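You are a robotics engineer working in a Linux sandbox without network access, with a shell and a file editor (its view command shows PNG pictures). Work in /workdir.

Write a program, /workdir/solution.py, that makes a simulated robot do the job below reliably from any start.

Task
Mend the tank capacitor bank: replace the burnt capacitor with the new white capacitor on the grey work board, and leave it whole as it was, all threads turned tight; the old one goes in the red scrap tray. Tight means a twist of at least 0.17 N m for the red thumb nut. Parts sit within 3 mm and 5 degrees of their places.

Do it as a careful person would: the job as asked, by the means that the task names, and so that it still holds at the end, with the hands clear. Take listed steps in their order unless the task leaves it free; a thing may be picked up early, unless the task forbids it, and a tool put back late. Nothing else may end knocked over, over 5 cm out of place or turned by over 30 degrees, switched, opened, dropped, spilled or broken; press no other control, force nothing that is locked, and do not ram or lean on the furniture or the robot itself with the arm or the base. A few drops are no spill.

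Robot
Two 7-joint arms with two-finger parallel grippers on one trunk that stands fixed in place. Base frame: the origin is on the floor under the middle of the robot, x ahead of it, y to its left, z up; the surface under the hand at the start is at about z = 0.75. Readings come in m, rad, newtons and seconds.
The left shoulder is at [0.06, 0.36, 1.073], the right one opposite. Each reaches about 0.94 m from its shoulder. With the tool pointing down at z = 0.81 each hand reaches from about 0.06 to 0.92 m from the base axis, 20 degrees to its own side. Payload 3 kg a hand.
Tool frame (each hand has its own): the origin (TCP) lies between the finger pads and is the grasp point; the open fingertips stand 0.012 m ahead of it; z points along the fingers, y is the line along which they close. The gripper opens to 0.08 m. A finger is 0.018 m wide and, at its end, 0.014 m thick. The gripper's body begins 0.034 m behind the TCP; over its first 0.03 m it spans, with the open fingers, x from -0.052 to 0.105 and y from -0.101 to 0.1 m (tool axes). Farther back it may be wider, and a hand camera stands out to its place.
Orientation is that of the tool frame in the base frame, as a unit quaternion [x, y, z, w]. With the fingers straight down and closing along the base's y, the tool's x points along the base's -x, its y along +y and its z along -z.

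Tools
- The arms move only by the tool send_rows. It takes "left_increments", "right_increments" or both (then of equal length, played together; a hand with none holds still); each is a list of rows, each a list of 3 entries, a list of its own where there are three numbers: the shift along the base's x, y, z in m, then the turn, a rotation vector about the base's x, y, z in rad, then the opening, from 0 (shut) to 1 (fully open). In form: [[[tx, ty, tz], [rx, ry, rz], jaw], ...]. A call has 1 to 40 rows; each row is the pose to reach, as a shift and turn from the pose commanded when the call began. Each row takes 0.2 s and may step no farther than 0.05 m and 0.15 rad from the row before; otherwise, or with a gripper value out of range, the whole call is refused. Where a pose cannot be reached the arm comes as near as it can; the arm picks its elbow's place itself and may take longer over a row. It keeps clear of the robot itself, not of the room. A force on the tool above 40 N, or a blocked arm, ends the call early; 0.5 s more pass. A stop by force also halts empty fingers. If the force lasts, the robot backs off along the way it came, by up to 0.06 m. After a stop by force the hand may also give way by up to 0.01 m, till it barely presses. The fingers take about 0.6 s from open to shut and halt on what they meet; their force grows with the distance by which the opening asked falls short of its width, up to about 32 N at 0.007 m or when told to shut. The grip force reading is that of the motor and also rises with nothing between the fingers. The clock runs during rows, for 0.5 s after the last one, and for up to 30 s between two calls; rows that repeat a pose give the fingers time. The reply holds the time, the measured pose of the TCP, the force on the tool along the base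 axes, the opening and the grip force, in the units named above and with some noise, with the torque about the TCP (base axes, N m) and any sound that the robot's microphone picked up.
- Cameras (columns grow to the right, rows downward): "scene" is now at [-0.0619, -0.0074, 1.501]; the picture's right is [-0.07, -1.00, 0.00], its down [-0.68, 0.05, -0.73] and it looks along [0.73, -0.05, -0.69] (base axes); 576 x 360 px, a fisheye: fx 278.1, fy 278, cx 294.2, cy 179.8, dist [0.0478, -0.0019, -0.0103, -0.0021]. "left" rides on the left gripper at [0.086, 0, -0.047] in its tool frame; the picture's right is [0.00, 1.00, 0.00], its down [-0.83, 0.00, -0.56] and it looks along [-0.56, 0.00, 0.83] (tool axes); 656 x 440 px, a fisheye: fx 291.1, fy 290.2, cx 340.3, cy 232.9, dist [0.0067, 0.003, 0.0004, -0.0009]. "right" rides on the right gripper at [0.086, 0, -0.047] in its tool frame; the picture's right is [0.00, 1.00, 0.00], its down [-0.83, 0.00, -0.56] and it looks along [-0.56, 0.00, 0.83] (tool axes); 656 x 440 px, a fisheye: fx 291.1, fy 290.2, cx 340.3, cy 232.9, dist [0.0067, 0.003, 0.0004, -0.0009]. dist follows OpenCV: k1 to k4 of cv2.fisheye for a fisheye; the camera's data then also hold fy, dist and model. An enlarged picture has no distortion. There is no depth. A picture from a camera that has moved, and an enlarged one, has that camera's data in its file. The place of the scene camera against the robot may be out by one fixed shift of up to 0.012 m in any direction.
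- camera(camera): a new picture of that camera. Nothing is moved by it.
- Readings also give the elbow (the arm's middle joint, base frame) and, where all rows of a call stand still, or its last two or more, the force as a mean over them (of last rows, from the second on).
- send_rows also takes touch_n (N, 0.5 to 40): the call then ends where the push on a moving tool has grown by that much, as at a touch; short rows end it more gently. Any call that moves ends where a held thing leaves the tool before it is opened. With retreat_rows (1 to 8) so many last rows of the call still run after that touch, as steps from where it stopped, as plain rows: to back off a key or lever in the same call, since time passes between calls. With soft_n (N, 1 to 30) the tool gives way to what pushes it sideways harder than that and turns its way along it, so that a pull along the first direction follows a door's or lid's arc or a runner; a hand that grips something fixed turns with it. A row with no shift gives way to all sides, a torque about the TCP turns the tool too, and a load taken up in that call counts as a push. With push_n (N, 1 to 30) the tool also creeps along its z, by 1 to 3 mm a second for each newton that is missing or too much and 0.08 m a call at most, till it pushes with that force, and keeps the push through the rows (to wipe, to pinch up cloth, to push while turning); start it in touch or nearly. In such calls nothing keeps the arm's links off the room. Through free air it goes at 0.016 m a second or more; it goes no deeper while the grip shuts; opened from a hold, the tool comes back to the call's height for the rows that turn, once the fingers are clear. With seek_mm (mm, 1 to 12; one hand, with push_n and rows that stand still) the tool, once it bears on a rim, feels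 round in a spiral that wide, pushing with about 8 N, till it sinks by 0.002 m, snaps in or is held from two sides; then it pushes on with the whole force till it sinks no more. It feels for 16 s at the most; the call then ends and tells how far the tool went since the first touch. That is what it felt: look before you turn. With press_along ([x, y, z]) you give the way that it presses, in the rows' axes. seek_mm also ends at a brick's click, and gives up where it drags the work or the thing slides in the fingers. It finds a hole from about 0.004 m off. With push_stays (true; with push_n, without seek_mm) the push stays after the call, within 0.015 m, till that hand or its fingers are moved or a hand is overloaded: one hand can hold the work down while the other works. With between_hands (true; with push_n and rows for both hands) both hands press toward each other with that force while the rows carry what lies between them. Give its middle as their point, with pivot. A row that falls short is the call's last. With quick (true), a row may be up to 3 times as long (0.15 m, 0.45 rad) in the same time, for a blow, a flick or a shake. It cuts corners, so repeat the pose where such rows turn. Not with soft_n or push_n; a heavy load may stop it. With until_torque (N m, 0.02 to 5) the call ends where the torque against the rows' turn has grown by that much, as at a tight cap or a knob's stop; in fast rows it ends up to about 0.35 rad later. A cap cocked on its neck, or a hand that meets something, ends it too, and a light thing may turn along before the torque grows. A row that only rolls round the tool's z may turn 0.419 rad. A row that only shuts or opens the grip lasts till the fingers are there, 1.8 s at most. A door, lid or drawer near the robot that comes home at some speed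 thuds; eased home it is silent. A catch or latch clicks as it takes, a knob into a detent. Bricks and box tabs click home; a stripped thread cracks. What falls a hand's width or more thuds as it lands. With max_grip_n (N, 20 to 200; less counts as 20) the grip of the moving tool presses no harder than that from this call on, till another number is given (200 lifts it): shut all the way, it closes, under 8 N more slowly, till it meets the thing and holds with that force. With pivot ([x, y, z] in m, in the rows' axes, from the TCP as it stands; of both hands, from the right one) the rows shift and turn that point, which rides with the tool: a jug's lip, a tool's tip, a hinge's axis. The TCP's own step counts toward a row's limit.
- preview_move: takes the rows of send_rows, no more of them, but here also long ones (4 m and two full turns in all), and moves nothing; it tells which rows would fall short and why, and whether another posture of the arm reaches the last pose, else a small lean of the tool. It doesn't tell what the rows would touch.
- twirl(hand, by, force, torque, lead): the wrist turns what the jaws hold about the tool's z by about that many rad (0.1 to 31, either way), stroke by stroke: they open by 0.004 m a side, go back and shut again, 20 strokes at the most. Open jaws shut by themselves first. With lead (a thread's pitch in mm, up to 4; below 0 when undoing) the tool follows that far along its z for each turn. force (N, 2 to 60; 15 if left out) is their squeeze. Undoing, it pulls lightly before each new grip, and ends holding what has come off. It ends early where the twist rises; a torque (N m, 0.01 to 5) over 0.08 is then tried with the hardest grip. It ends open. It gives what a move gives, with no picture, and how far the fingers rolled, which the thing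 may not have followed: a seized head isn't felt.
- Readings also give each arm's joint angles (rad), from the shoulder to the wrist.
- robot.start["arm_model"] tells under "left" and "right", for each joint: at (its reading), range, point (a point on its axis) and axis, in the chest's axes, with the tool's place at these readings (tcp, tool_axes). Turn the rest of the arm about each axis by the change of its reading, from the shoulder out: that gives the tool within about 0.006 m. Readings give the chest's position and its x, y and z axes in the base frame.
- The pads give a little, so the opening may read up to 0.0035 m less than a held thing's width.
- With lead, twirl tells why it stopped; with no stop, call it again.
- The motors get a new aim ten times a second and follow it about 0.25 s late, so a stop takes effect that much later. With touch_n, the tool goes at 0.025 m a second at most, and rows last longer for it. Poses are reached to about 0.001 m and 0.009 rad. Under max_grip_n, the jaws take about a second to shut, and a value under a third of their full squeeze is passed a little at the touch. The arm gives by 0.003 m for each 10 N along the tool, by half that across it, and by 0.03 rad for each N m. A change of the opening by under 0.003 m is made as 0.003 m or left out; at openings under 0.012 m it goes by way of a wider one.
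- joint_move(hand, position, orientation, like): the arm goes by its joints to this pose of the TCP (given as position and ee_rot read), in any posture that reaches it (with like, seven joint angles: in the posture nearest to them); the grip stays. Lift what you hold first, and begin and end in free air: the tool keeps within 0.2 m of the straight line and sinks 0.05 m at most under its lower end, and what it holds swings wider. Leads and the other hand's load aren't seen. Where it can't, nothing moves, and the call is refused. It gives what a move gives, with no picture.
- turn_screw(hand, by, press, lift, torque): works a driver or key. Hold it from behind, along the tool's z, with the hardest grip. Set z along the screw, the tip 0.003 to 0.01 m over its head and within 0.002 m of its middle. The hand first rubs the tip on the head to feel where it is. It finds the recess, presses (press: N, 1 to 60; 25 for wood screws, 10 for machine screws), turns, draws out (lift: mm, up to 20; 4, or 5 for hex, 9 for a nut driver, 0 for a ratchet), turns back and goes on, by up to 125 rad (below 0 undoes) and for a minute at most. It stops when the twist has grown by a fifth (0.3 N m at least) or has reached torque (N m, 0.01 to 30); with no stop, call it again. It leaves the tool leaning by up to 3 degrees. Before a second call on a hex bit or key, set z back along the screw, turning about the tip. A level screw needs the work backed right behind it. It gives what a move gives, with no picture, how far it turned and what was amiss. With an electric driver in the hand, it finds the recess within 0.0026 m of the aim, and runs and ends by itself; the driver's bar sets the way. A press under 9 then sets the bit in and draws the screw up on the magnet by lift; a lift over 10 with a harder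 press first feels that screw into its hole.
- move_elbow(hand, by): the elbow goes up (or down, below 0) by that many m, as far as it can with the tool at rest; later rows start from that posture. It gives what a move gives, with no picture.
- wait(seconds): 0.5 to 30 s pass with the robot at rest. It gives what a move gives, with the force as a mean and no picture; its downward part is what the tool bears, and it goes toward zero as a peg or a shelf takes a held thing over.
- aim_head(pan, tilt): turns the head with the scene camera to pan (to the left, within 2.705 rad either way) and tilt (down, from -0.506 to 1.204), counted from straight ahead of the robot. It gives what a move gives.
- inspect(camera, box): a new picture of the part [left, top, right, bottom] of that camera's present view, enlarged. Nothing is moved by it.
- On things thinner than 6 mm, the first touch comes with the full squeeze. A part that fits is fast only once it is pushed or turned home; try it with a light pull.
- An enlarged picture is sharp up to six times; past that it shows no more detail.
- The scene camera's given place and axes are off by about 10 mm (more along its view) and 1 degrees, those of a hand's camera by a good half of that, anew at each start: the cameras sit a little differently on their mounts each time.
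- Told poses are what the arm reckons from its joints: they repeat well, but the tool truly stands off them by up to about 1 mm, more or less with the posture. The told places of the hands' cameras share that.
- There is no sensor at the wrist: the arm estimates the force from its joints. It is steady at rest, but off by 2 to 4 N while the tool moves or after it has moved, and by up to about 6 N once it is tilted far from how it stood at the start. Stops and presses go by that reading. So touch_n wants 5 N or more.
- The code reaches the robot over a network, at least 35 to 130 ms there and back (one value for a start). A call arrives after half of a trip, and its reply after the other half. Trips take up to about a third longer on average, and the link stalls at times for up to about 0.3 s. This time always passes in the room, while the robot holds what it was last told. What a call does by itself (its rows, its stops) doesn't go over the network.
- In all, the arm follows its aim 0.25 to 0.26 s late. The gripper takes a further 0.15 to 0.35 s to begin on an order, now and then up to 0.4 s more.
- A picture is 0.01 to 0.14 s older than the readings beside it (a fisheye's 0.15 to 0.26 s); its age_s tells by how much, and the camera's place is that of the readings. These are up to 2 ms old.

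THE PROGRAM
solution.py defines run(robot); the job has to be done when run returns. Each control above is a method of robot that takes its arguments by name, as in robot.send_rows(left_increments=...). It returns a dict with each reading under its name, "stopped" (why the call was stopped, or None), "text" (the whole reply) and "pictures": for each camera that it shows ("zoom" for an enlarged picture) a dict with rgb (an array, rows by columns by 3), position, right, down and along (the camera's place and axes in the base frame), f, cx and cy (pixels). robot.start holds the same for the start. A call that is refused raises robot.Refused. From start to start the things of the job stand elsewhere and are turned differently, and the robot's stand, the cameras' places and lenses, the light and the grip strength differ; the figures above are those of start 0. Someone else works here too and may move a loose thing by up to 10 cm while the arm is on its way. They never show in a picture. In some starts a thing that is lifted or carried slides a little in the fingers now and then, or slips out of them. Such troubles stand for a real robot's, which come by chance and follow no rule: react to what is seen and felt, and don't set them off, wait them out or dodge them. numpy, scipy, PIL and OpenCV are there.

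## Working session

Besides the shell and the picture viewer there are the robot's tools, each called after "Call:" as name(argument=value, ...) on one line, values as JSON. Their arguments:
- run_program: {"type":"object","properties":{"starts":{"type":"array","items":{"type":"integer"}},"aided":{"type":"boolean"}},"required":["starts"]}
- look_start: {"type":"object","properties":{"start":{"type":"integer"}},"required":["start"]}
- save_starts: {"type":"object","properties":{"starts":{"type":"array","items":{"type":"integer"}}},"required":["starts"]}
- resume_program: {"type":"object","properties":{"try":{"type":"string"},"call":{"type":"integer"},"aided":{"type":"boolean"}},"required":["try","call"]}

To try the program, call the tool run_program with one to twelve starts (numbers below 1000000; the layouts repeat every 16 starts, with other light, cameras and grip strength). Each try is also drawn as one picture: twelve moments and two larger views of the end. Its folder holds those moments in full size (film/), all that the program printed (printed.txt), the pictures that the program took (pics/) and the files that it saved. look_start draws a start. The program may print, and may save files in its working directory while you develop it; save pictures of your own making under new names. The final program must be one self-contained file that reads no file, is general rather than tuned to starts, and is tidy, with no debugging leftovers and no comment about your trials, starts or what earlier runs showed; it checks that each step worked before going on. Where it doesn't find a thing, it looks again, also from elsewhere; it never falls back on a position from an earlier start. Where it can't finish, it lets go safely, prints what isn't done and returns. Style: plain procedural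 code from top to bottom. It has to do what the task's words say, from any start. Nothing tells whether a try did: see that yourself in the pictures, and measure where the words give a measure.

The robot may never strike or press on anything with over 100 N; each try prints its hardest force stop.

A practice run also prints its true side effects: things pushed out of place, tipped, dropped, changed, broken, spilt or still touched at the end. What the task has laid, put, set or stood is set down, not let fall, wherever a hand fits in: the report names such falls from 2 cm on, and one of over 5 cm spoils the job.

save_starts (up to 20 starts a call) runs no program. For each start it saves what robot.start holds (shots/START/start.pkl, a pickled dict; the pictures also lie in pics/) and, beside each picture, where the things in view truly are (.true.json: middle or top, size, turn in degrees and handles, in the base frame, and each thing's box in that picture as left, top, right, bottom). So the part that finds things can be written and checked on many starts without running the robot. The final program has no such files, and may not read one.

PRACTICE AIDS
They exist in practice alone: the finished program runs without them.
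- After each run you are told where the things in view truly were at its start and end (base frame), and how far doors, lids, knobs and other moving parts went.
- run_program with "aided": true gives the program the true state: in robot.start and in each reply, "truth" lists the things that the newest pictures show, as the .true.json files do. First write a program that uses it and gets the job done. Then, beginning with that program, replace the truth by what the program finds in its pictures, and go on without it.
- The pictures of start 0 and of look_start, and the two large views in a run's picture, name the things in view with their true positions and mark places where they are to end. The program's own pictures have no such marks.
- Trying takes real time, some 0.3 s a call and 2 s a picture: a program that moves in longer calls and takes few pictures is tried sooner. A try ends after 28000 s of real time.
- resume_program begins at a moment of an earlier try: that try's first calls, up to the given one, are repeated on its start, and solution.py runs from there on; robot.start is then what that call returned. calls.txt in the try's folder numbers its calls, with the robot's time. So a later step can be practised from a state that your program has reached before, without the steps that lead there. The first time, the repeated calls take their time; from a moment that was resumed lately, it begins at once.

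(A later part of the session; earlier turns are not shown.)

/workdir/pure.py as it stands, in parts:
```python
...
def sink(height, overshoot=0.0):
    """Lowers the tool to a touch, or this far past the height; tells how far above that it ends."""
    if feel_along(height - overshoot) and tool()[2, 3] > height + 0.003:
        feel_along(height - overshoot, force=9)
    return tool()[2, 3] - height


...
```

```bash
cd /workdir && awk '$1>668' runs/024_start74/trace.txt | cut -c1-150 | head -60; sed -n 1,30p runs/024_start74/trace.txt | cut -c1-190; grep -c "sink.*= 0.0[1-9]" runs/02[24]*/trace.txt runs/018*/trace.txt
```

```text
 668.5 331    track_load = None grip [-0.1  0.  14.3]
 668.5 331    track_bank = 1 <0.8 -3.1 0.2 y-0.9 l0.0> 1
 668.5 331    aim plan_release sleeve 1 (-0.084,0.063) 0.014 = <-83.1 -1.8 77.5 y45.0 l0.1> 
 672.4 334    sink 0.8335 0.008 = 0.03527 F[-1.9, 0.0, 1.3]
 674.7 337    track_load = None grip [-0.1  0.  14.3]
 674.7 337    track_bank = 1 <0.6 -2.8 0.2 y-0.9 l0.0> 1
 674.7 337    aim plan_release sleeve 1 (-0.084,0.063) 0.014 = <-83.3 -1.4 77.5 y45.0 l0.1> 
 680.5 342    sink 0.8336 0.008 = 0.03575 F[-1.1, -0.5, 2.0]
 682.9 345    track_load = None grip [-0.1  0.  14.3]
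 682.9 345    track_bank = 1 <0.7 -3.1 0.2 y-0.9 l0.0> 1
 682.9 345    aim plan_release sleeve 1 (-0.084,0.063) 0.014 = <-83.3 -1.7 77.5 y45.0 l0.1> 
 688.0 348    sink 0.8335 0.008 = 0.000711 F[-2.1, -0.1, 3.3]
 690.5 351    track_bank = 1 <0.6 -3.0 0.2 y-0.9 l0.0> 1
 690.5 351    height_on_stud sleeve 1 = 0.06319 
 690.5 351 > transfer guard (0,0.081)
 693.6 353    aim plan_grasp guard (0,0.081) 0.05 = <-0.6 157.6 11.7 y90.8 l0.0> 
 699.7 357    lift guard = None grip [-0.5 -0.  18.1]
 702.8 359    track_load = None grip [-0.5 -0.  17.2]
 702.8 359    track_bank = 0.984 <1.1 -2.8 0.2 y-0.8 l0.0> 0.984
 702.8 359    aim plan_release guard (0,0.081) 0.014 = <1.1 -2.2 98.4 y89.2 l0.2> 
 709.2 364    sink 0.8544 0.008 = 0.0006752 F[-1.4, -1.3, 2.4]
 711.7 367    track_bank = 0.984 <1.0 -2.7 0.2 y-0.9 l0.0> 0.984
 711.7 367    height_on_stud guard = 0.08086 
 711.7 367 > transfer nut 2 (0.084,0.0908)
 714.9 369    aim plan_grasp nut 2 (0.084,0.0908) 0.05 = <112.2 148.3 11.0 y90.0 l0.0> 
 720.7 373    lift nut 2 = None grip [ 0.2 -0.  16.3]
 724.0 375    track_load = None grip [ 0.2 -0.  16.4]
 724.0 375    track_bank = 1 <1.1 -3.0 0.2 y-0.7 l0.0> 1
 724.0 375    aim plan_release nut 2 (0.084,0.0908) 0.014 = <85.1 -4.2 107.4 y90.0 l0.4> 
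 729.3 379    sink 0.8634 0.008 = 3.641e-05 F[0.0, -1.1, 2.9]
 731.5 382    track_bank = 1 <1.2 -2.3 0.2 y-0.6 l0.0> 1
 731.5 382    height_on_stud nut 2 = 0.09105 
 731.5 382 > transfer nut 1 (-0.084,0.0908)
 734.8 384    aim plan_grasp nut 1 (-0.084,0.0908) 0.05 = <-95.6 80.2 14.9 y90.0 l0.0> 
 740.7 388    lift nut 1 = None grip [ 0.2 -0.  14.7]
 743.4 390    track_load = None grip [ 0.2 -0.  14.5]
 743.4 390    track_bank = 1 <0.9 -2.6 0.2 y-0.8 l0.0> 1
 743.4 390    aim plan_release nut 1 (-0.084,0.0908) 0.014 = <-83.0 -1.7 105.5 y90.0 l0.0> 
 749.7 395    sink 0.8615 0.008 = 0.0002681 F[-0.6, -1.5, 3.7]
 751.9 398    track_bank = 1 <1.0 -2.6 0.2 y-0.8 l0.0> 1
 751.9 398    height_on_stud nut 1 = 0.09073 
 751.9 398 > run_down nut 1
 756.6 400    track_bank = 0.9862 <1.0 -2.7 0.2 y-0.7 l0.0> 0.9862
 756.6 400    aim plan_turn nut 1 1 0.04 = <-83.0 -1.7 107.0 y-148.3 l0.0> 
 756.6 400    height_on_stud nut 1 = 0.09081 
 813.2 417    track_bank = 0.9863 <0.7 -2.6 0.2 y-0.8 l0.0> 0.9863
 813.2 417    aim plan_turn nut 1 1 0.04 = <-83.3 -1.5 101.8 y-148.4 l0.0> 
 813.2 417    height_on_stud nut 1 = 0.08551 
 813.2 417 > run_down nut 2
 815.5 419    track_bank = 1 <0.7 -2.3 0.2 y-0.8 l0.0> 1
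 815.5 419    aim plan_turn nut 2 1 0.04 = <84.6 -3.5 107.0 y-136.8 l0.0> 
 815.5 419    height_on_stud nut 2 = 0.09071 
 873.7 436    track_bank = 1 <2.6 -0.3 0.2 y0.1 l0.0> 1
 873.7 436    aim plan_turn nut 2 1 0.04 = <86.6 -0.1 101.8 y-136.6 l0.0> 
 873.7 436    height_on_stud nut 2 = 0.08572 
 873.7 436 > tighten nut 1
 878.4 438    track_bank = 1 <2.0 -0.7 0.2 y0.1 l0.0> 1
 878.4 438    aim plan_turn nut 1 0.3 0.04 = <-82.0 -0.9 101.7 y103.5 l0.0> 
 935.1 448 > tighten nut 2
 937.2 450    track_bank = 0.984 <1.6 0.6 0.2 y0.8 l0.0> 0.984
   1.6 1    bank_in (pic,pic,pic) = <9.6 -8.1 0.0 y-0.8 l0.0> 
   5.0 3    bank_in (pic) = <-6.1 2.5 0.0 y-0.1 l0.0> 
  21.0 11    survey_bank guard (nut 1,nut 2) = (pic,pic,pic,pic) <0.1 -0.8 0.0 y-0.1 l0.0> mount [  5.7   2.9   1.3 -10.7 -13.7  -3.2] share 0.9508 gain [1.14 1.11 1.1 ]
  25.0 13    sink 0.8658 0.03 = 0.0002 F[-0.9, 0.2, 3.6]
  26.3 14    gauge_height nut 1 = None table 0.7502
  26.3 14    darkest (capacitor 1,capacitor 2,capacitor 3,capacitor 4) (pic,pic,pic,pic) = capacitor 2 
  26.3 14    search scrap tray (pic) = (<-256.9 33.5 0.2 y0.3 l0.0>,1) 
  26.3 14    search scrap tray (pic) = (<-257.9 32.7 0.2 y-88.2 l0.0>,0.9431) 
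  26.3 14    search scrap tray (pic) = (<-260.8 33.7 0.2 y0.5 l0.0>,0.6889) 
  26.3 14    search scrap tray (pic) = (<-256.6 34.1 0.2 y-0.1 l0.0>,0.9816) 
  26.3 14    spot scrap tray (pic,pic,pic,pic) = None <-256.9 33.5 0.2 y0.3 l0.0> board <0.4 -0.3 0.2 y0.0 l0.0>
  26.3 14    search new capacitor (pic) = (<55.9 70.8 0.2 y-44.5 l0.0>,0.8258) 
  26.3 14    search new capacitor (pic) = (<55.5 71.4 0.2 y-40.2 l0.0>,0.8454) 
  26.3 14    search new capacitor (pic) = (<56.3 71.0 0.2 y-50.3 l0.0>,0.9113) 
  26.3 14    search new capacitor (pic) = (<83.7 182.3 -5.8 y-48.7 l0.0>,0.1388) 
  26.3 14    search new capacitor (pic) = (<56.1 71.1 0.2 y-46.7 l0.0>,0.8667) 
  26.3 14    spot new capacitor (pic,pic,pic,pic) = None <56.3 71.0 0.2 y-50.3 l0.0> board <0.4 -0.3 0.2 y0.0 l0.0>
  26.3 14 > transfer nut 1 parked
  34.6 17    track_bank = 0.9267 <0.1 -0.6 0.2 y0.1 l0.0> 0.9267
  34.6 17    aim plan_turn nut 1 -1 0.04 = <-83.9 -0.7 101.0 y-97.8 l0.0> 
  95.9 34    lift nut 1 = None grip [ 0.  -0.  15.4]
 104.5 39 > find nut 1
 108.2 41    search nut 1 (pic) = (<-93.9 79.0 0.2 y-127.1 l0.0>,1) 
 114.2 45    search nut 1 (pic,pic) 0.06 = (<-94.0 79.4 0.2 y-128.9 l0.0>,1) 
 114.2 45    search nut 1 (pic,pic) 0.06 = (<-93.5 79.4 0.6 y-129.3 l3.0>,1) 
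 114.2 45    examine nut 1 <-93.9 79.0 0.2 y-127.1 l0.0> = True <-94.0 79.4 0.2 y-128.9 l0.0> loose
 121.3 47    aim plan_grasp nut 1 parked 0.05 = <-94.0 79.4 14.4 y90.0 l4.3> 
 127.1 51    lift nut 1 = None grip [ 1.3 -0.  13.5]
 128.8 53    track_load = None grip [ 1.3 -0.  13.2]
 128.8 53    aim plan_release nut 1 parked 0.014 = <-95.6 79.0 13.9 y90.0 l1.4> 
runs/022_start56/trace.txt:2
runs/022_start57/trace.txt:0
runs/022_start58/trace.txt:0
runs/022_start59/trace.txt:2
runs/022_start60/trace.txt:0
runs/022_start61/trace.txt:0
runs/022_start62/trace.txt:0
runs/022_start63/trace.txt:0
runs/022_start64/trace.txt:0
runs/022_start65/trace.txt:0
runs/022_start66/trace.txt:0
runs/022_start67/trace.txt:0
runs/024_start72/trace.txt:0
runs/024_start74/trace.txt:5
runs/018_start44/trace.txt:0
runs/018_start45/trace.txt:1
runs/018_start46/trace.txt:2
runs/018_start47/trace.txt:0
runs/018_start48/trace.txt:1
runs/018_start49/trace.txt:1
runs/018_start50/trace.txt:1
runs/018_start51/trace.txt:1
runs/018_start52/trace.txt:1
runs/018_start53/trace.txt:0
runs/018_start54/trace.txt:0
runs/018_start55/trace.txt:3
```

Call:
run_program(starts=[1,14,16,17,24,39,48,50,59,67,72,74], aided=true)

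```text
start 1: the program ran to its end; ended at 769 s after 358 calls; force stops 0; side effects: none; picture: runs/025_start1/film.png
truly, at the start (base frame, m): white capacitor middle [0.802, 0.095, 0.796], turned -135.0 degrees; white capacitor middle [0.776, 0.069, 0.796], turned -135.0 degrees; white capacitor middle [0.83, 0.013, 0.782], turned -85.0 degrees; white capacitor middle [0.725, 0.018, 0.796], turned -135.0 degrees; copper bus bar middle [0.764, 0.057, 0.824], turned -135.0 degrees; blue spacer sleeve middle [0.823, 0.116, 0.828], turned -135.0 degrees; blue spacer sleeve middle [0.704, -0.003, 0.828], turned -135.0 degrees; yellow guard middle [0.764, 0.057, 0.846], turned -135.0 degrees; red thumb nut middle [0.823, 0.116, 0.847], turned -135.0 degrees; red thumb nut middle [0.704, -0.003, 0.847], turned -135.0 degrees; burnt capacitor middle [0.751, 0.044, 0.796], turned -135.0 degrees; red scrap tray top [0.559, -0.099, 0.76], turned -135.0 degrees; red scrap tray middle [0.559, -0.099, 0.77], turned -135.0 degrees; tank bank leaflet middle [0.83, -0.187, 0.883], turned -136.0 degrees; capacitor bank base middle [0.764, 0.057, 0.806], turned -135.0 degrees; grey work board middle [0.764, 0.057, 0.758], turned -135.0 degrees
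truly, at the end (base frame, m): white capacitor middle [0.803, 0.099, 0.796], turned -134.0 degrees; white capacitor middle [0.778, 0.073, 0.796], turned -134.0 degrees; white capacitor middle [0.752, 0.047, 0.796], turned -146.0 degrees; white capacitor middle [0.727, 0.021, 0.796], turned -134.0 degrees; copper bus bar middle [0.764, 0.061, 0.824], turned -134.0 degrees; blue spacer sleeve middle [0.706, 0.0, 0.828], turned 179.0 degrees; yellow guard middle [0.765, 0.06, 0.846], turned -135.0 degrees; red thumb nut middle [0.823, 0.12, 0.847], turned 57.0 degrees; red thumb nut middle [0.706, 0.0, 0.847], turned 92.0 degrees; burnt capacitor middle [0.56, -0.098, 0.786], turned 166.0 degrees; red scrap tray top [0.559, -0.098, 0.76], turned -135.0 degrees; capacitor bank base middle [0.764, 0.06, 0.806], turned -134.0 degrees; grey work board middle [0.764, 0.057, 0.758], turned -135.0 degrees; tank bank leaflet middle [0.83, -0.187, 0.883], turned -136.0 degrees; red scrap tray middle [0.559, -0.098, 0.77], turned -135.0 degrees; supply lead plug middle [0.98, 0.031, 0.753], turned -135.0 degrees
truly, parts that move: bench supply voltage knob turns from 0 (shut) to 270 (open) degrees: 0 at the start, 0 to 0 on the way, 0 at the end
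Looking for the new capacitor again: it slipped out of the fingers.
The bank is mended.
t 768.8 cpu 28

start 14: the program ran to its end; ended at 741 s after 373 calls; force stops 0; side effects: none; picture: runs/025_start14/film.png
truly, at the start (base frame, m): white capacitor middle [0.802, 0.095, 0.796], turned -135.0 degrees; white capacitor middle [0.776, 0.069, 0.796], turned -135.0 degrees; white capacitor middle [0.744, -0.086, 0.782], turned -149.0 degrees; white capacitor middle [0.725, 0.019, 0.796], turned -135.0 degrees; copper bus bar middle [0.764, 0.057, 0.824], turned -135.0 degrees; blue spacer sleeve middle [0.823, 0.116, 0.828], turned -135.0 degrees; blue spacer sleeve middle [0.704, -0.003, 0.828], turned -135.0 degrees; yellow guard middle [0.764, 0.057, 0.846], turned -135.0 degrees; red thumb nut middle [0.823, 0.116, 0.847], turned -135.0 degrees; red thumb nut middle [0.704, -0.003, 0.847], turned -135.0 degrees; burnt capacitor middle [0.751, 0.044, 0.796], turned -135.0 degrees; red scrap tray top [0.622, -0.136, 0.76], turned -46.0 degrees; tank bank leaflet middle [0.827, -0.183, 0.883], turned -135.0 degrees; red scrap tray middle [0.622, -0.136, 0.77], turned -46.0 degrees; gate transformer board middle [0.838, -0.444, 0.764], turned 40.0 degrees; capacitor bank base middle [0.764, 0.057, 0.806], turned -135.0 degrees
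truly, at the end (base frame, m): white capacitor middle [0.799, 0.097, 0.796], turned -134.0 degrees; white capacitor middle [0.774, 0.072, 0.796], turned -134.0 degrees; white capacitor middle [0.749, 0.046, 0.796], turned 152.0 degrees; white capacitor middle [0.723, 0.02, 0.796], turned -134.0 degrees; copper bus bar middle [0.762, 0.059, 0.824], turned -134.0 degrees; blue spacer sleeve middle [0.82, 0.118, 0.828], turned 160.0 degrees; blue spacer sleeve middle [0.702, -0.002, 0.828], turned 180.0 degrees; yellow guard middle [0.761, 0.058, 0.846], turned -135.0 degrees; red thumb nut middle [0.82, 0.119, 0.847], turned 99.0 degrees; red thumb nut middle [0.702, -0.001, 0.847], turned 46.0 degrees; burnt capacitor middle [0.622, -0.138, 0.786], turned -75.0 degrees; red scrap tray top [0.622, -0.136, 0.76], turned -46.0 degrees; capacitor bank base middle [0.761, 0.059, 0.806], turned -134.0 degrees; grey work board middle [0.764, 0.056, 0.758], turned -135.0 degrees; tank bank leaflet middle [0.827, -0.183, 0.883], turned -135.0 degrees; red scrap tray middle [0.622, -0.136, 0.77], turned -46.0 degrees
Looking for the sleeve 2 again: it slipped out of the fingers.
The bank is mended.
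t 741.5 cpu 20

start 16: the program ran to its end; ended at 757 s after 346 calls; force stops 0; side effects: none; picture: runs/025_start16/film.png
truly, at the start (base frame, m): white capacitor middle [0.802, 0.095, 0.796], turned -135.0 degrees; white capacitor middle [0.776, 0.069, 0.796], turned -135.0 degrees; white capacitor middle [0.697, 0.091, 0.782], turned -169.0 degrees; white capacitor middle [0.725, 0.019, 0.796], turned -135.0 degrees; copper bus bar middle [0.764, 0.057, 0.824], turned -135.0 degrees; blue spacer sleeve middle [0.823, 0.116, 0.828], turned -135.0 degrees; blue spacer sleeve middle [0.704, -0.003, 0.828], turned -135.0 degrees; yellow guard middle [0.764, 0.057, 0.846], turned -135.0 degrees; red thumb nut middle [0.823, 0.116, 0.847], turned -135.0 degrees; red thumb nut middle [0.704, -0.003, 0.847], turned -135.0 degrees; burnt capacitor middle [0.751, 0.044, 0.796], turned -135.0 degrees; red scrap tray top [0.641, -0.112, 0.76], turned -99.0 degrees; red scrap tray middle [0.641, -0.112, 0.77], turned -99.0 degrees; tank bank leaflet middle [0.827, -0.183, 0.883], turned -135.0 degrees
truly, at the end (base frame, m): white capacitor middle [0.805, 0.096, 0.796], turned -136.0 degrees; white capacitor middle [0.779, 0.071, 0.796], turned -135.0 degrees; white capacitor middle [0.753, 0.045, 0.796], turned 116.0 degrees; white capacitor middle [0.728, 0.02, 0.796], turned -135.0 degrees; copper bus bar middle [0.766, 0.059, 0.824], turned -136.0 degrees; blue spacer sleeve middle [0.826, 0.117, 0.828], turned 178.0 degrees; blue spacer sleeve middle [0.706, 0.0, 0.828], turned 176.0 degrees; yellow guard middle [0.766, 0.058, 0.846], turned -136.0 degrees; red thumb nut middle [0.826, 0.117, 0.847], turned 101.0 degrees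; red thumb nut middle [0.706, -0.001, 0.847], turned 42.0 degrees; burnt capacitor middle [0.642, -0.112, 0.786], turned -76.0 degrees; red scrap tray top [0.641, -0.111, 0.76], turned -99.0 degrees; capacitor bank base middle [0.766, 0.058, 0.806], turned -135.0 degrees; grey work board middle [0.764, 0.057, 0.758], turned -135.0 degrees; red scrap tray middle [0.641, -0.111, 0.77], turned -99.0 degrees; tank bank leaflet middle [0.827, -0.183, 0.883], turned -135.0 degrees
The bank is mended.
t 757.2 cpu 17

start 17: the program ran to its end; ended at 734 s after 332 calls; force stops 0; side effects: none; picture: runs/025_start17/film.png
truly, at the start (base frame, m): white capacitor middle [0.802, 0.095, 0.796], turned -135.0 degrees; white capacitor middle [0.776, 0.069, 0.796], turned -135.0 degrees; white capacitor middle [0.83, 0.013, 0.782], turned -85.0 degrees; white capacitor middle [0.725, 0.019, 0.796], turned -135.0 degrees; copper bus bar middle [0.764, 0.057, 0.824], turned -135.0 degrees; blue spacer sleeve middle [0.823, 0.116, 0.828], turned -135.0 degrees; blue spacer sleeve middle [0.704, -0.003, 0.828], turned -135.0 degrees; yellow guard middle [0.764, 0.057, 0.846], turned -135.0 degrees; red thumb nut middle [0.823, 0.116, 0.847], turned -135.0 degrees; red thumb nut middle [0.704, -0.003, 0.847], turned -135.0 degrees; burnt capacitor middle [0.751, 0.044, 0.796], turned -135.0 degrees; red scrap tray top [0.559, -0.099, 0.76], turned -135.0 degrees; red scrap tray middle [0.559, -0.099, 0.77], turned -135.0 degrees; capacitor bank base middle [0.764, 0.057, 0.806], turned -135.0 degrees; grey work board middle [0.764, 0.057, 0.758], turned -135.0 degrees; tank bank leaflet middle [0.83, -0.187, 0.883], turned -136.0 degrees
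truly, at the end (base frame, m): white capacitor middle [0.803, 0.095, 0.796], turned -136.0 degrees; white capacitor middle [0.778, 0.07, 0.796], turned -136.0 degrees; white capacitor middle [0.753, 0.045, 0.796], turned -146.0 degrees; white capacitor middle [0.727, 0.02, 0.796], turned -135.0 degrees; copper bus bar middle [0.765, 0.057, 0.824], turned -136.0 degrees; blue spacer sleeve middle [0.825, 0.116, 0.828], turned -179.0 degrees; blue spacer sleeve middle [0.705, -0.001, 0.828], turned 178.0 degrees; yellow guard middle [0.765, 0.057, 0.846], turned -136.0 degrees; red thumb nut middle [0.825, 0.116, 0.847], turned 102.0 degrees; red thumb nut middle [0.705, -0.002, 0.847], turned 50.0 degrees; burnt capacitor middle [0.56, -0.1, 0.786], turned -75.0 degrees; red scrap tray top [0.559, -0.099, 0.76], turned -135.0 degrees; capacitor bank base middle [0.765, 0.057, 0.806], turned -136.0 degrees; grey work board middle [0.764, 0.057, 0.758], turned -135.0 degrees; tank bank leaflet middle [0.83, -0.187, 0.883], turned -136.0 degrees; red scrap tray middle [0.559, -0.099, 0.77], turned -135.0 degrees
truly, parts that move: bench supply voltage knob turns from 0 (shut) to 270 (open) degrees: 0 at the start, 0 to 0 on the way, 0 at the end
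The bank is mended.
t 733.7 cpu 17

start 24: the program ran to its end; ended at 382 s after 227 calls; force stops 0; side effects: none; picture: runs/025_start24/film.png
truly, at the start (base frame, m): white capacitor middle [0.802, 0.095, 0.796], turned -135.0 degrees; white capacitor middle [0.776, 0.069, 0.796], turned -135.0 degrees; white capacitor middle [0.654, -0.026, 0.782], turned 121.0 degrees; white capacitor middle [0.725, 0.019, 0.796], turned -135.0 degrees; copper bus bar middle [0.764, 0.057, 0.824], turned -135.0 degrees; blue spacer sleeve middle [0.823, 0.116, 0.828], turned -135.0 degrees; blue spacer sleeve middle [0.704, -0.003, 0.828], turned -135.0 degrees; yellow guard middle [0.764, 0.057, 0.846], turned -135.0 degrees; red thumb nut middle [0.823, 0.116, 0.847], turned -135.0 degrees; red thumb nut middle [0.704, -0.003, 0.847], turned -135.0 degrees; burnt capacitor middle [0.751, 0.044, 0.796], turned -135.0 degrees; red scrap tray top [0.559, -0.099, 0.76], turned -135.0 degrees; red scrap tray middle [0.559, -0.099, 0.77], turned -135.0 degrees; tank bank leaflet middle [0.827, -0.183, 0.883], turned -135.0 degrees; capacitor bank base middle [0.764, 0.057, 0.806], turned -135.0 degrees; grey work board middle [0.764, 0.057, 0.758], turned -135.0 degrees
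truly, at the end (base frame, m): white capacitor middle [0.801, 0.095, 0.796], turned -135.0 degrees; white capacitor middle [0.776, 0.069, 0.796], turned -135.0 degrees; white capacitor middle [0.605, 0.011, 0.782], turned 94.0 degrees; white capacitor middle [0.725, 0.019, 0.796], turned -135.0 degrees; copper bus bar middle [0.679, 0.141, 0.758], turned -135.0 degrees; blue spacer sleeve middle [0.73, 0.136, 0.765], turned -136.0 degrees; blue spacer sleeve middle [0.684, 0.091, 0.765], turned -136.0 degrees; yellow guard middle [0.652, 0.168, 0.759], turned -135.0 degrees; red thumb nut middle [0.773, 0.182, 0.762], turned 98.0 degrees; red thumb nut middle [0.638, 0.046, 0.762], turned 59.0 degrees; burnt capacitor middle [0.559, -0.1, 0.786], turned 168.0 degrees; red scrap tray top [0.558, -0.099, 0.76], turned -135.0 degrees; red scrap tray middle [0.558, -0.099, 0.77], turned -135.0 degrees; capacitor bank base middle [0.763, 0.057, 0.806], turned -135.0 degrees; grey work board middle [0.763, 0.057, 0.758], turned -135.0 degrees; tank bank leaflet middle [0.827, -0.183, 0.883], turned -135.0 degrees
truly, parts that move: bench supply voltage knob turns from 0 (shut) to 270 (open) degrees: 0 at the start, 0 to 0 on the way, 0 at the end
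Stopped: the hand cannot get to where it is needed. Not done: fitting the new capacitor, putting the bank together, tightening the nuts.
The new capacitor may not be where it was meant to rest: the hand cannot get to where it is needed.
t 382.5 cpu 12

start 39: the program ran to its end; ended at 602 s after 326 calls; force stops 0; side effects: none; picture: runs/025_start39/film.png
truly, at the start (base frame, m): white capacitor middle [0.802, 0.095, 0.796], turned -135.0 degrees; white capacitor middle [0.776, 0.069, 0.796], turned -135.0 degrees; white capacitor middle [0.641, -0.027, 0.782], turned 0.0 degrees; white capacitor middle [0.725, 0.019, 0.796], turned -135.0 degrees; copper bus bar middle [0.764, 0.057, 0.824], turned -135.0 degrees; blue spacer sleeve middle [0.704, -0.003, 0.828], turned -135.0 degrees; yellow guard middle [0.764, 0.057, 0.846], turned -135.0 degrees; red thumb nut middle [0.823, 0.116, 0.847], turned -135.0 degrees; red thumb nut middle [0.704, -0.003, 0.847], turned -135.0 degrees; burnt capacitor middle [0.751, 0.044, 0.796], turned -135.0 degrees; red scrap tray top [0.559, -0.099, 0.76], turned -135.0 degrees; red scrap tray middle [0.559, -0.099, 0.77], turned -135.0 degrees; tank bank leaflet middle [0.816, -0.204, 0.883], turned -135.0 degrees; gate transformer board middle [0.838, -0.444, 0.764], turned 40.0 degrees; capacitor bank base middle [0.764, 0.057, 0.806], turned -135.0 degrees; grey work board middle [0.764, 0.057, 0.758], turned -135.0 degrees
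truly, at the end (base frame, m): white capacitor middle [0.803, 0.095, 0.796], turned -135.0 degrees; white capacitor middle [0.777, 0.069, 0.796], turned -135.0 degrees; white capacitor middle [0.541, 0.003, 0.766], turned 53.0 degrees; white capacitor middle [0.726, 0.019, 0.796], turned -135.0 degrees; copper bus bar middle [0.679, 0.141, 0.758], turned -135.0 degrees; blue spacer sleeve middle [0.73, 0.136, 0.765], turned -135.0 degrees; blue spacer sleeve middle [0.685, 0.091, 0.765], turned -135.0 degrees; yellow guard middle [0.652, 0.167, 0.759], turned -135.0 degrees; red thumb nut middle [0.775, 0.181, 0.762], turned 101.0 degrees; red thumb nut middle [0.639, 0.046, 0.762], turned 111.0 degrees; burnt capacitor middle [0.559, -0.1, 0.786], turned -76.0 degrees; red scrap tray top [0.559, -0.1, 0.76], turned -135.0 degrees; red scrap tray middle [0.559, -0.1, 0.77], turned -135.0 degrees; capacitor bank base middle [0.765, 0.057, 0.806], turned -135.0 degrees; grey work board middle [0.764, 0.057, 0.758], turned -135.0 degrees; tank bank leaflet middle [0.816, -0.204, 0.883], turned -135.0 degrees
truly, parts that move: bench supply current limit knob turns from 0 (shut) to 270 (open) degrees: 135 at the start, 135 to 135 on the way, 135 at the end
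Looking for the new capacitor again: it slipped out of the fingers.
Looking for the new capacitor again: the fingers did not close on it.
Looking for the new capacitor again: the fingers did not close on it.
Looking for the new capacitor again: the fingers did not close on it.
Looking for the new capacitor again: the fingers did not close on it.
Looking for the new capacitor again: the fingers did not close on it.
Looking for the new capacitor again: the fingers did not close on it.
Looking for the new capacitor again: the fingers did not close on it.
Looking for the new capacitor again: the fingers did not close on it.
Stopped: the new capacitor does not go where it belongs. Not done: fitting the new capacitor, putting the bank together, tightening the nuts.
t 601.8 cpu 106

start 48: the program ran to its end; ended at 731 s after 340 calls; force stops 0; side effects: none; picture: runs/025_start48/film.png
truly, at the start (base frame, m): white capacitor middle [0.802, 0.095, 0.796], turned -135.0 degrees; white capacitor middle [0.776, 0.069, 0.796], turned -135.0 degrees; white capacitor middle [0.697, 0.091, 0.782], turned -169.0 degrees; white capacitor middle [0.725, 0.019, 0.796], turned -135.0 degrees; copper bus bar middle [0.764, 0.057, 0.824], turned -135.0 degrees; blue spacer sleeve middle [0.704, -0.003, 0.828], turned -135.0 degrees; yellow guard middle [0.764, 0.057, 0.846], turned -135.0 degrees; red thumb nut middle [0.823, 0.116, 0.847], turned -135.0 degrees; red thumb nut middle [0.704, -0.003, 0.847], turned -135.0 degrees; burnt capacitor middle [0.751, 0.044, 0.796], turned -135.0 degrees; red scrap tray top [0.641, -0.112, 0.76], turned -99.0 degrees; red scrap tray middle [0.641, -0.112, 0.77], turned -99.0 degrees; tank bank leaflet middle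 [0.827, -0.183, 0.883], turned -135.0 degrees
truly, at the end (base frame, m): white capacitor middle [0.803, 0.098, 0.796], turned -136.0 degrees; white capacitor middle [0.777, 0.073, 0.796], turned -136.0 degrees; white capacitor middle [0.752, 0.047, 0.796], turned -93.0 degrees; white capacitor middle [0.726, 0.023, 0.796], turned -136.0 degrees; copper bus bar middle [0.764, 0.061, 0.824], turned -136.0 degrees; blue spacer sleeve middle [0.825, 0.118, 0.828], turned 175.0 degrees; blue spacer sleeve middle [0.704, 0.002, 0.828], turned 178.0 degrees; yellow guard middle [0.764, 0.06, 0.846], turned -136.0 degrees; red thumb nut middle [0.824, 0.119, 0.847], turned 103.0 degrees; red thumb nut middle [0.704, 0.002, 0.847], turned 110.0 degrees; burnt capacitor middle [0.643, -0.112, 0.786], turned -77.0 degrees; red scrap tray top [0.641, -0.112, 0.76], turned -99.0 degrees; capacitor bank base middle [0.764, 0.06, 0.806], turned -136.0 degrees; grey work board middle [0.764, 0.056, 0.758], turned -135.0 degrees; red scrap tray middle [0.641, -0.112, 0.77], turned -99.0 degrees; tank bank leaflet middle [0.827, -0.183, 0.883], turned -135.0 degrees
truly, parts that move: bench supply current limit knob turns from 0 (shut) to 270 (open) degrees: 135 at the start, 135 to 135 on the way, 135 at the end
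The bank is mended.
t 731.2 cpu 16

start 50: the program ran to its end; ended at 717 s after 327 calls; force stops 0; side effects: none; picture: runs/025_start50/film.png
truly, at the start (base frame, m): white capacitor middle [0.802, 0.095, 0.796], turned -135.0 degrees; white capacitor middle [0.776, 0.069, 0.796], turned -135.0 degrees; white capacitor middle [0.667, -0.073, 0.782], turned 123.0 degrees; white capacitor middle [0.725, 0.019, 0.796], turned -135.0 degrees; copper bus bar middle [0.764, 0.057, 0.824], turned -135.0 degrees; blue spacer sleeve middle [0.823, 0.116, 0.828], turned -135.0 degrees; blue spacer sleeve middle [0.704, -0.003, 0.828], turned -135.0 degrees; yellow guard middle [0.764, 0.057, 0.846], turned -135.0 degrees; red thumb nut middle [0.823, 0.116, 0.847], turned -135.0 degrees; red thumb nut middle [0.704, -0.003, 0.847], turned -135.0 degrees; burnt capacitor middle [0.751, 0.044, 0.796], turned -135.0 degrees; red scrap tray top [0.559, -0.099, 0.76], turned -135.0 degrees; red scrap tray middle [0.559, -0.099, 0.77], turned -135.0 degrees; tank bank leaflet middle [0.827, -0.183, 0.883], turned -135.0 degrees; capacitor bank base middle [0.764, 0.057, 0.806], turned -135.0 degrees; grey work board middle [0.764, 0.057, 0.758], turned -135.0 degrees
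truly, at the end (base frame, m): white capacitor middle [0.804, 0.095, 0.796], turned -136.0 degrees; white capacitor middle [0.778, 0.07, 0.796], turned -136.0 degrees; white capacitor middle [0.752, 0.045, 0.796], turned 78.0 degrees; white capacitor middle [0.727, 0.02, 0.796], turned -136.0 degrees; copper bus bar middle [0.764, 0.057, 0.824], turned -136.0 degrees; blue spacer sleeve middle [0.825, 0.116, 0.828], turned 178.0 degrees; blue spacer sleeve middle [0.705, -0.001, 0.828], turned 179.0 degrees; yellow guard middle [0.765, 0.057, 0.846], turned -136.0 degrees; red thumb nut middle [0.825, 0.116, 0.847], turned 98.0 degrees; red thumb nut middle [0.705, -0.001, 0.847], turned 90.0 degrees; burnt capacitor middle [0.561, -0.1, 0.786], turned -75.0 degrees; red scrap tray top [0.559, -0.099, 0.76], turned -135.0 degrees; capacitor bank base middle [0.765, 0.057, 0.806], turned -136.0 degrees; grey work board middle [0.764, 0.057, 0.758], turned -135.0 degrees; tank bank leaflet middle [0.827, -0.183, 0.883], turned -135.0 degrees; red scrap tray middle [0.559, -0.099, 0.77], turned -135.0 degrees
truly, parts that move: bench supply voltage knob turns from 0 (shut) to 270 (open) degrees: 0 at the start, 0 to 0 on the way, 0 at the end
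The bank is mended.
t 716.5 cpu 15

start 59: the program ran to its end; ended at 440 s after 206 calls; force stops 0; side effects: none; picture: runs/025_start59/film.png
truly, at the start (base frame, m): white capacitor middle [0.802, 0.095, 0.796], turned -135.0 degrees; white capacitor middle [0.776, 0.069, 0.796], turned -135.0 degrees; white capacitor middle [0.709, 0.117, 0.782], turned -99.0 degrees; white capacitor middle [0.725, 0.019, 0.796], turned -135.0 degrees; copper bus bar middle [0.764, 0.057, 0.824], turned -135.0 degrees; blue spacer sleeve middle [0.823, 0.116, 0.828], turned -135.0 degrees; blue spacer sleeve middle [0.704, -0.003, 0.828], turned -135.0 degrees; yellow guard middle [0.764, 0.057, 0.846], turned -135.0 degrees; red thumb nut middle [0.823, 0.116, 0.847], turned -135.0 degrees; red thumb nut middle [0.704, -0.003, 0.847], turned -135.0 degrees; burnt capacitor middle [0.751, 0.044, 0.796], turned -135.0 degrees; red scrap tray top [0.559, -0.099, 0.76], turned -135.0 degrees; tank bank leaflet middle [0.817, -0.196, 0.883], turned -137.0 degrees; red scrap tray middle [0.559, -0.099, 0.77], turned -135.0 degrees; capacitor bank base middle [0.764, 0.057, 0.806], turned -135.0 degrees; grey work board middle [0.764, 0.057, 0.758], turned -135.0 degrees
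truly, at the end (base frame, m): white capacitor middle [0.803, 0.096, 0.796], turned -135.0 degrees; white capacitor middle [0.777, 0.07, 0.796], turned -135.0 degrees; white capacitor middle [0.752, 0.045, 0.796], turned -159.0 degrees; white capacitor middle [0.727, 0.02, 0.796], turned -135.0 degrees; copper bus bar middle [0.667, 0.06, 0.765], turned -141.0 degrees; blue spacer sleeve middle [0.701, 0.164, 0.759], turned -134.0 degrees; yellow guard middle [0.651, 0.167, 0.759], turned -135.0 degrees; red thumb nut middle [0.774, 0.182, 0.762], turned 54.0 degrees; red thumb nut middle [0.639, 0.046, 0.762], turned 154.0 degrees; burnt capacitor middle [0.56, -0.099, 0.786], turned -115.0 degrees; red scrap tray top [0.559, -0.099, 0.76], turned -135.0 degrees; capacitor bank base middle [0.764, 0.057, 0.806], turned -135.0 degrees; grey work board middle [0.764, 0.057, 0.758], turned -135.0 degrees; supply lead plug middle [0.98, 0.032, 0.753], turned -135.0 degrees; tank bank leaflet middle [0.817, -0.196, 0.883], turned -137.0 degrees; black supply lead middle [1.103, -0.01, 0.752]
truly, parts that move: bench supply voltage knob turns from 0 (shut) to 270 (open) degrees: 0 at the start, 0 to 0 on the way, 0 at the end
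Looking for the burnt capacitor again: it slipped out of the fingers.
Looking for the bus bar again: it slipped out of the fingers.
Stopped: the bus bar cannot be found. Not done: putting the bank together, tightening the nuts.
t 439.6 cpu 66

start 67: the program ran to its end; ended at 670 s after 321 calls; force stops 0; side effects: none; picture: runs/025_start67/film.png
truly, at the start (base frame, m): white capacitor middle [0.802, 0.095, 0.796], turned -135.0 degrees; white capacitor middle [0.776, 0.069, 0.796], turned -135.0 degrees; white capacitor middle [0.645, -0.123, 0.782], turned 136.0 degrees; white capacitor middle [0.725, 0.019, 0.796], turned -135.0 degrees; copper bus bar middle [0.764, 0.057, 0.824], turned -135.0 degrees; blue spacer sleeve middle [0.823, 0.116, 0.828], turned -135.0 degrees; blue spacer sleeve middle [0.704, -0.003, 0.828], turned -135.0 degrees; yellow guard middle [0.764, 0.057, 0.846], turned -135.0 degrees; red thumb nut middle [0.823, 0.116, 0.847], turned -135.0 degrees; red thumb nut middle [0.704, -0.003, 0.847], turned -135.0 degrees; burnt capacitor middle [0.751, 0.044, 0.796], turned -135.0 degrees; red scrap tray top [0.559, -0.099, 0.76], turned -135.0 degrees; tank bank leaflet middle [0.827, -0.183, 0.883], turned -135.0 degrees; red scrap tray middle [0.559, -0.099, 0.77], turned -135.0 degrees; capacitor bank base middle [0.764, 0.057, 0.806], turned -135.0 degrees; grey work board middle [0.764, 0.057, 0.758], turned -135.0 degrees
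truly, at the end (base frame, m): white capacitor middle [0.8, 0.097, 0.796], turned -134.0 degrees; white capacitor middle [0.774, 0.071, 0.796], turned -134.0 degrees; white capacitor middle [0.75, 0.045, 0.796], turned 78.0 degrees; white capacitor middle [0.725, 0.02, 0.796], turned -134.0 degrees; copper bus bar middle [0.762, 0.057, 0.824], turned -134.0 degrees; blue spacer sleeve middle [0.821, 0.118, 0.828], turned -180.0 degrees; blue spacer sleeve middle [0.704, -0.002, 0.828], turned -179.0 degrees; yellow guard middle [0.762, 0.057, 0.846], turned -134.0 degrees; red thumb nut middle [0.821, 0.119, 0.848], turned 137.0 degrees; red thumb nut middle [0.704, -0.002, 0.847], turned 16.0 degrees; burnt capacitor middle [0.559, -0.101, 0.786], turned -76.0 degrees; red scrap tray top [0.559, -0.1, 0.76], turned -135.0 degrees; capacitor bank base middle [0.762, 0.058, 0.806], turned -134.0 degrees; grey work board middle [0.764, 0.056, 0.758], turned -135.0 degrees; tank bank leaflet middle [0.827, -0.183, 0.883], turned -135.0 degrees; red scrap tray middle [0.559, -0.1, 0.77], turned -135.0 degrees
The bank is mended.
t 669.9 cpu 15

start 72: the program ran to its end; ended at 699 s after 328 calls; force stops 0; side effects: none; picture: runs/025_start72/film.png
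truly, at the start (base frame, m): white capacitor middle [0.802, 0.095, 0.796], turned -135.0 degrees; white capacitor middle [0.776, 0.069, 0.796], turned -135.0 degrees; white capacitor middle [0.654, -0.026, 0.782], turned 121.0 degrees; white capacitor middle [0.725, 0.019, 0.796], turned -135.0 degrees; copper bus bar middle [0.764, 0.057, 0.824], turned -135.0 degrees; blue spacer sleeve middle [0.823, 0.116, 0.828], turned -135.0 degrees; blue spacer sleeve middle [0.704, -0.003, 0.828], turned -135.0 degrees; yellow guard middle [0.764, 0.057, 0.846], turned -135.0 degrees; red thumb nut middle [0.823, 0.116, 0.847], turned -135.0 degrees; red thumb nut middle [0.704, -0.003, 0.847], turned -135.0 degrees; burnt capacitor middle [0.751, 0.044, 0.796], turned -135.0 degrees; red scrap tray top [0.559, -0.099, 0.76], turned -135.0 degrees; tank bank leaflet middle [0.827, -0.183, 0.883], turned -135.0 degrees; red scrap tray middle [0.559, -0.099, 0.77], turned -135.0 degrees; capacitor bank base middle [0.764, 0.057, 0.806], turned -135.0 degrees; grey work board middle [0.764, 0.057, 0.758], turned -135.0 degrees
truly, at the end (base frame, m): white capacitor middle [0.803, 0.097, 0.796], turned -136.0 degrees; white capacitor middle [0.777, 0.072, 0.796], turned -136.0 degrees; white capacitor middle [0.751, 0.046, 0.796], turned 30.0 degrees; white capacitor middle [0.726, 0.021, 0.796], turned -136.0 degrees; copper bus bar middle [0.764, 0.06, 0.824], turned -136.0 degrees; blue spacer sleeve middle [0.824, 0.117, 0.828], turned -179.0 degrees; blue spacer sleeve middle [0.704, 0.001, 0.828], turned 178.0 degrees; yellow guard middle [0.764, 0.059, 0.846], turned -136.0 degrees; red thumb nut middle [0.824, 0.118, 0.847], turned 55.0 degrees; red thumb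 nut middle [0.704, 0.0, 0.847], turned 49.0 degrees; burnt capacitor middle [0.56, -0.099, 0.786], turned -77.0 degrees; red scrap tray top [0.559, -0.099, 0.76], turned -135.0 degrees; capacitor bank base middle [0.764, 0.059, 0.806], turned -136.0 degrees; grey work board middle [0.764, 0.057, 0.758], turned -135.0 degrees; tank bank leaflet middle [0.827, -0.183, 0.883], turned -135.0 degrees; red scrap tray middle [0.559, -0.099, 0.77], turned -135.0 degrees
truly, parts that move: bench supply voltage knob turns from 0 (shut) to 270 (open) degrees: 0 at the start, 0 to 0 on the way, 0 at the end
The bank is mended.
t 698.6 cpu 15

start 74: the program ran to its end; ended at 760 s after 345 calls; force stops 0; side effects: none; picture: runs/025_start74/film.png
truly, at the start (base frame, m): white capacitor middle [0.802, 0.095, 0.796], turned -135.0 degrees; white capacitor middle [0.776, 0.069, 0.796], turned -135.0 degrees; white capacitor middle [0.752, 0.147, 0.782], turned 106.0 degrees; white capacitor middle [0.725, 0.019, 0.796], turned -135.0 degrees; copper bus bar middle [0.764, 0.057, 0.824], turned -135.0 degrees; blue spacer sleeve middle [0.704, -0.003, 0.828], turned -135.0 degrees; yellow guard middle [0.764, 0.057, 0.846], turned -135.0 degrees; red thumb nut middle [0.823, 0.116, 0.847], turned -135.0 degrees; red thumb nut middle [0.704, -0.003, 0.847], turned -135.0 degrees; burnt capacitor middle [0.751, 0.044, 0.796], turned -135.0 degrees; red scrap tray top [0.559, -0.099, 0.76], turned -135.0 degrees; red scrap tray middle [0.559, -0.099, 0.77], turned -135.0 degrees; tank bank leaflet middle [0.821, -0.193, 0.883], turned -136.0 degrees; capacitor bank base middle [0.764, 0.057, 0.806], turned -135.0 degrees
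truly, at the end (base frame, m): white capacitor middle [0.802, 0.094, 0.796], turned -135.0 degrees; white capacitor middle [0.776, 0.069, 0.796], turned -135.0 degrees; white capacitor middle [0.752, 0.044, 0.796], turned 46.0 degrees; white capacitor middle [0.726, 0.018, 0.796], turned -135.0 degrees; copper bus bar middle [0.764, 0.056, 0.824], turned -135.0 degrees; blue spacer sleeve middle [0.823, 0.116, 0.828], turned 180.0 degrees; blue spacer sleeve middle [0.705, -0.004, 0.827], turned 179.0 degrees; yellow guard middle [0.764, 0.055, 0.846], turned -135.0 degrees; red thumb nut middle [0.823, 0.116, 0.847], turned 59.0 degrees; red thumb nut middle [0.705, -0.003, 0.847], turned -85.0 degrees; burnt capacitor middle [0.56, -0.102, 0.786], turned -76.0 degrees; red scrap tray top [0.559, -0.099, 0.76], turned -135.0 degrees; capacitor bank base middle [0.764, 0.057, 0.806], turned -135.0 degrees; grey work board middle [0.764, 0.056, 0.758], turned -135.0 degrees; tank bank leaflet middle [0.821, -0.193, 0.883], turned -136.0 degrees; red scrap tray middle [0.559, -0.099, 0.77], turned -135.0 degrees
Looking for the guard again: it slipped out of the fingers.
The bank is mended.
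t 759.9 cpu 35
```

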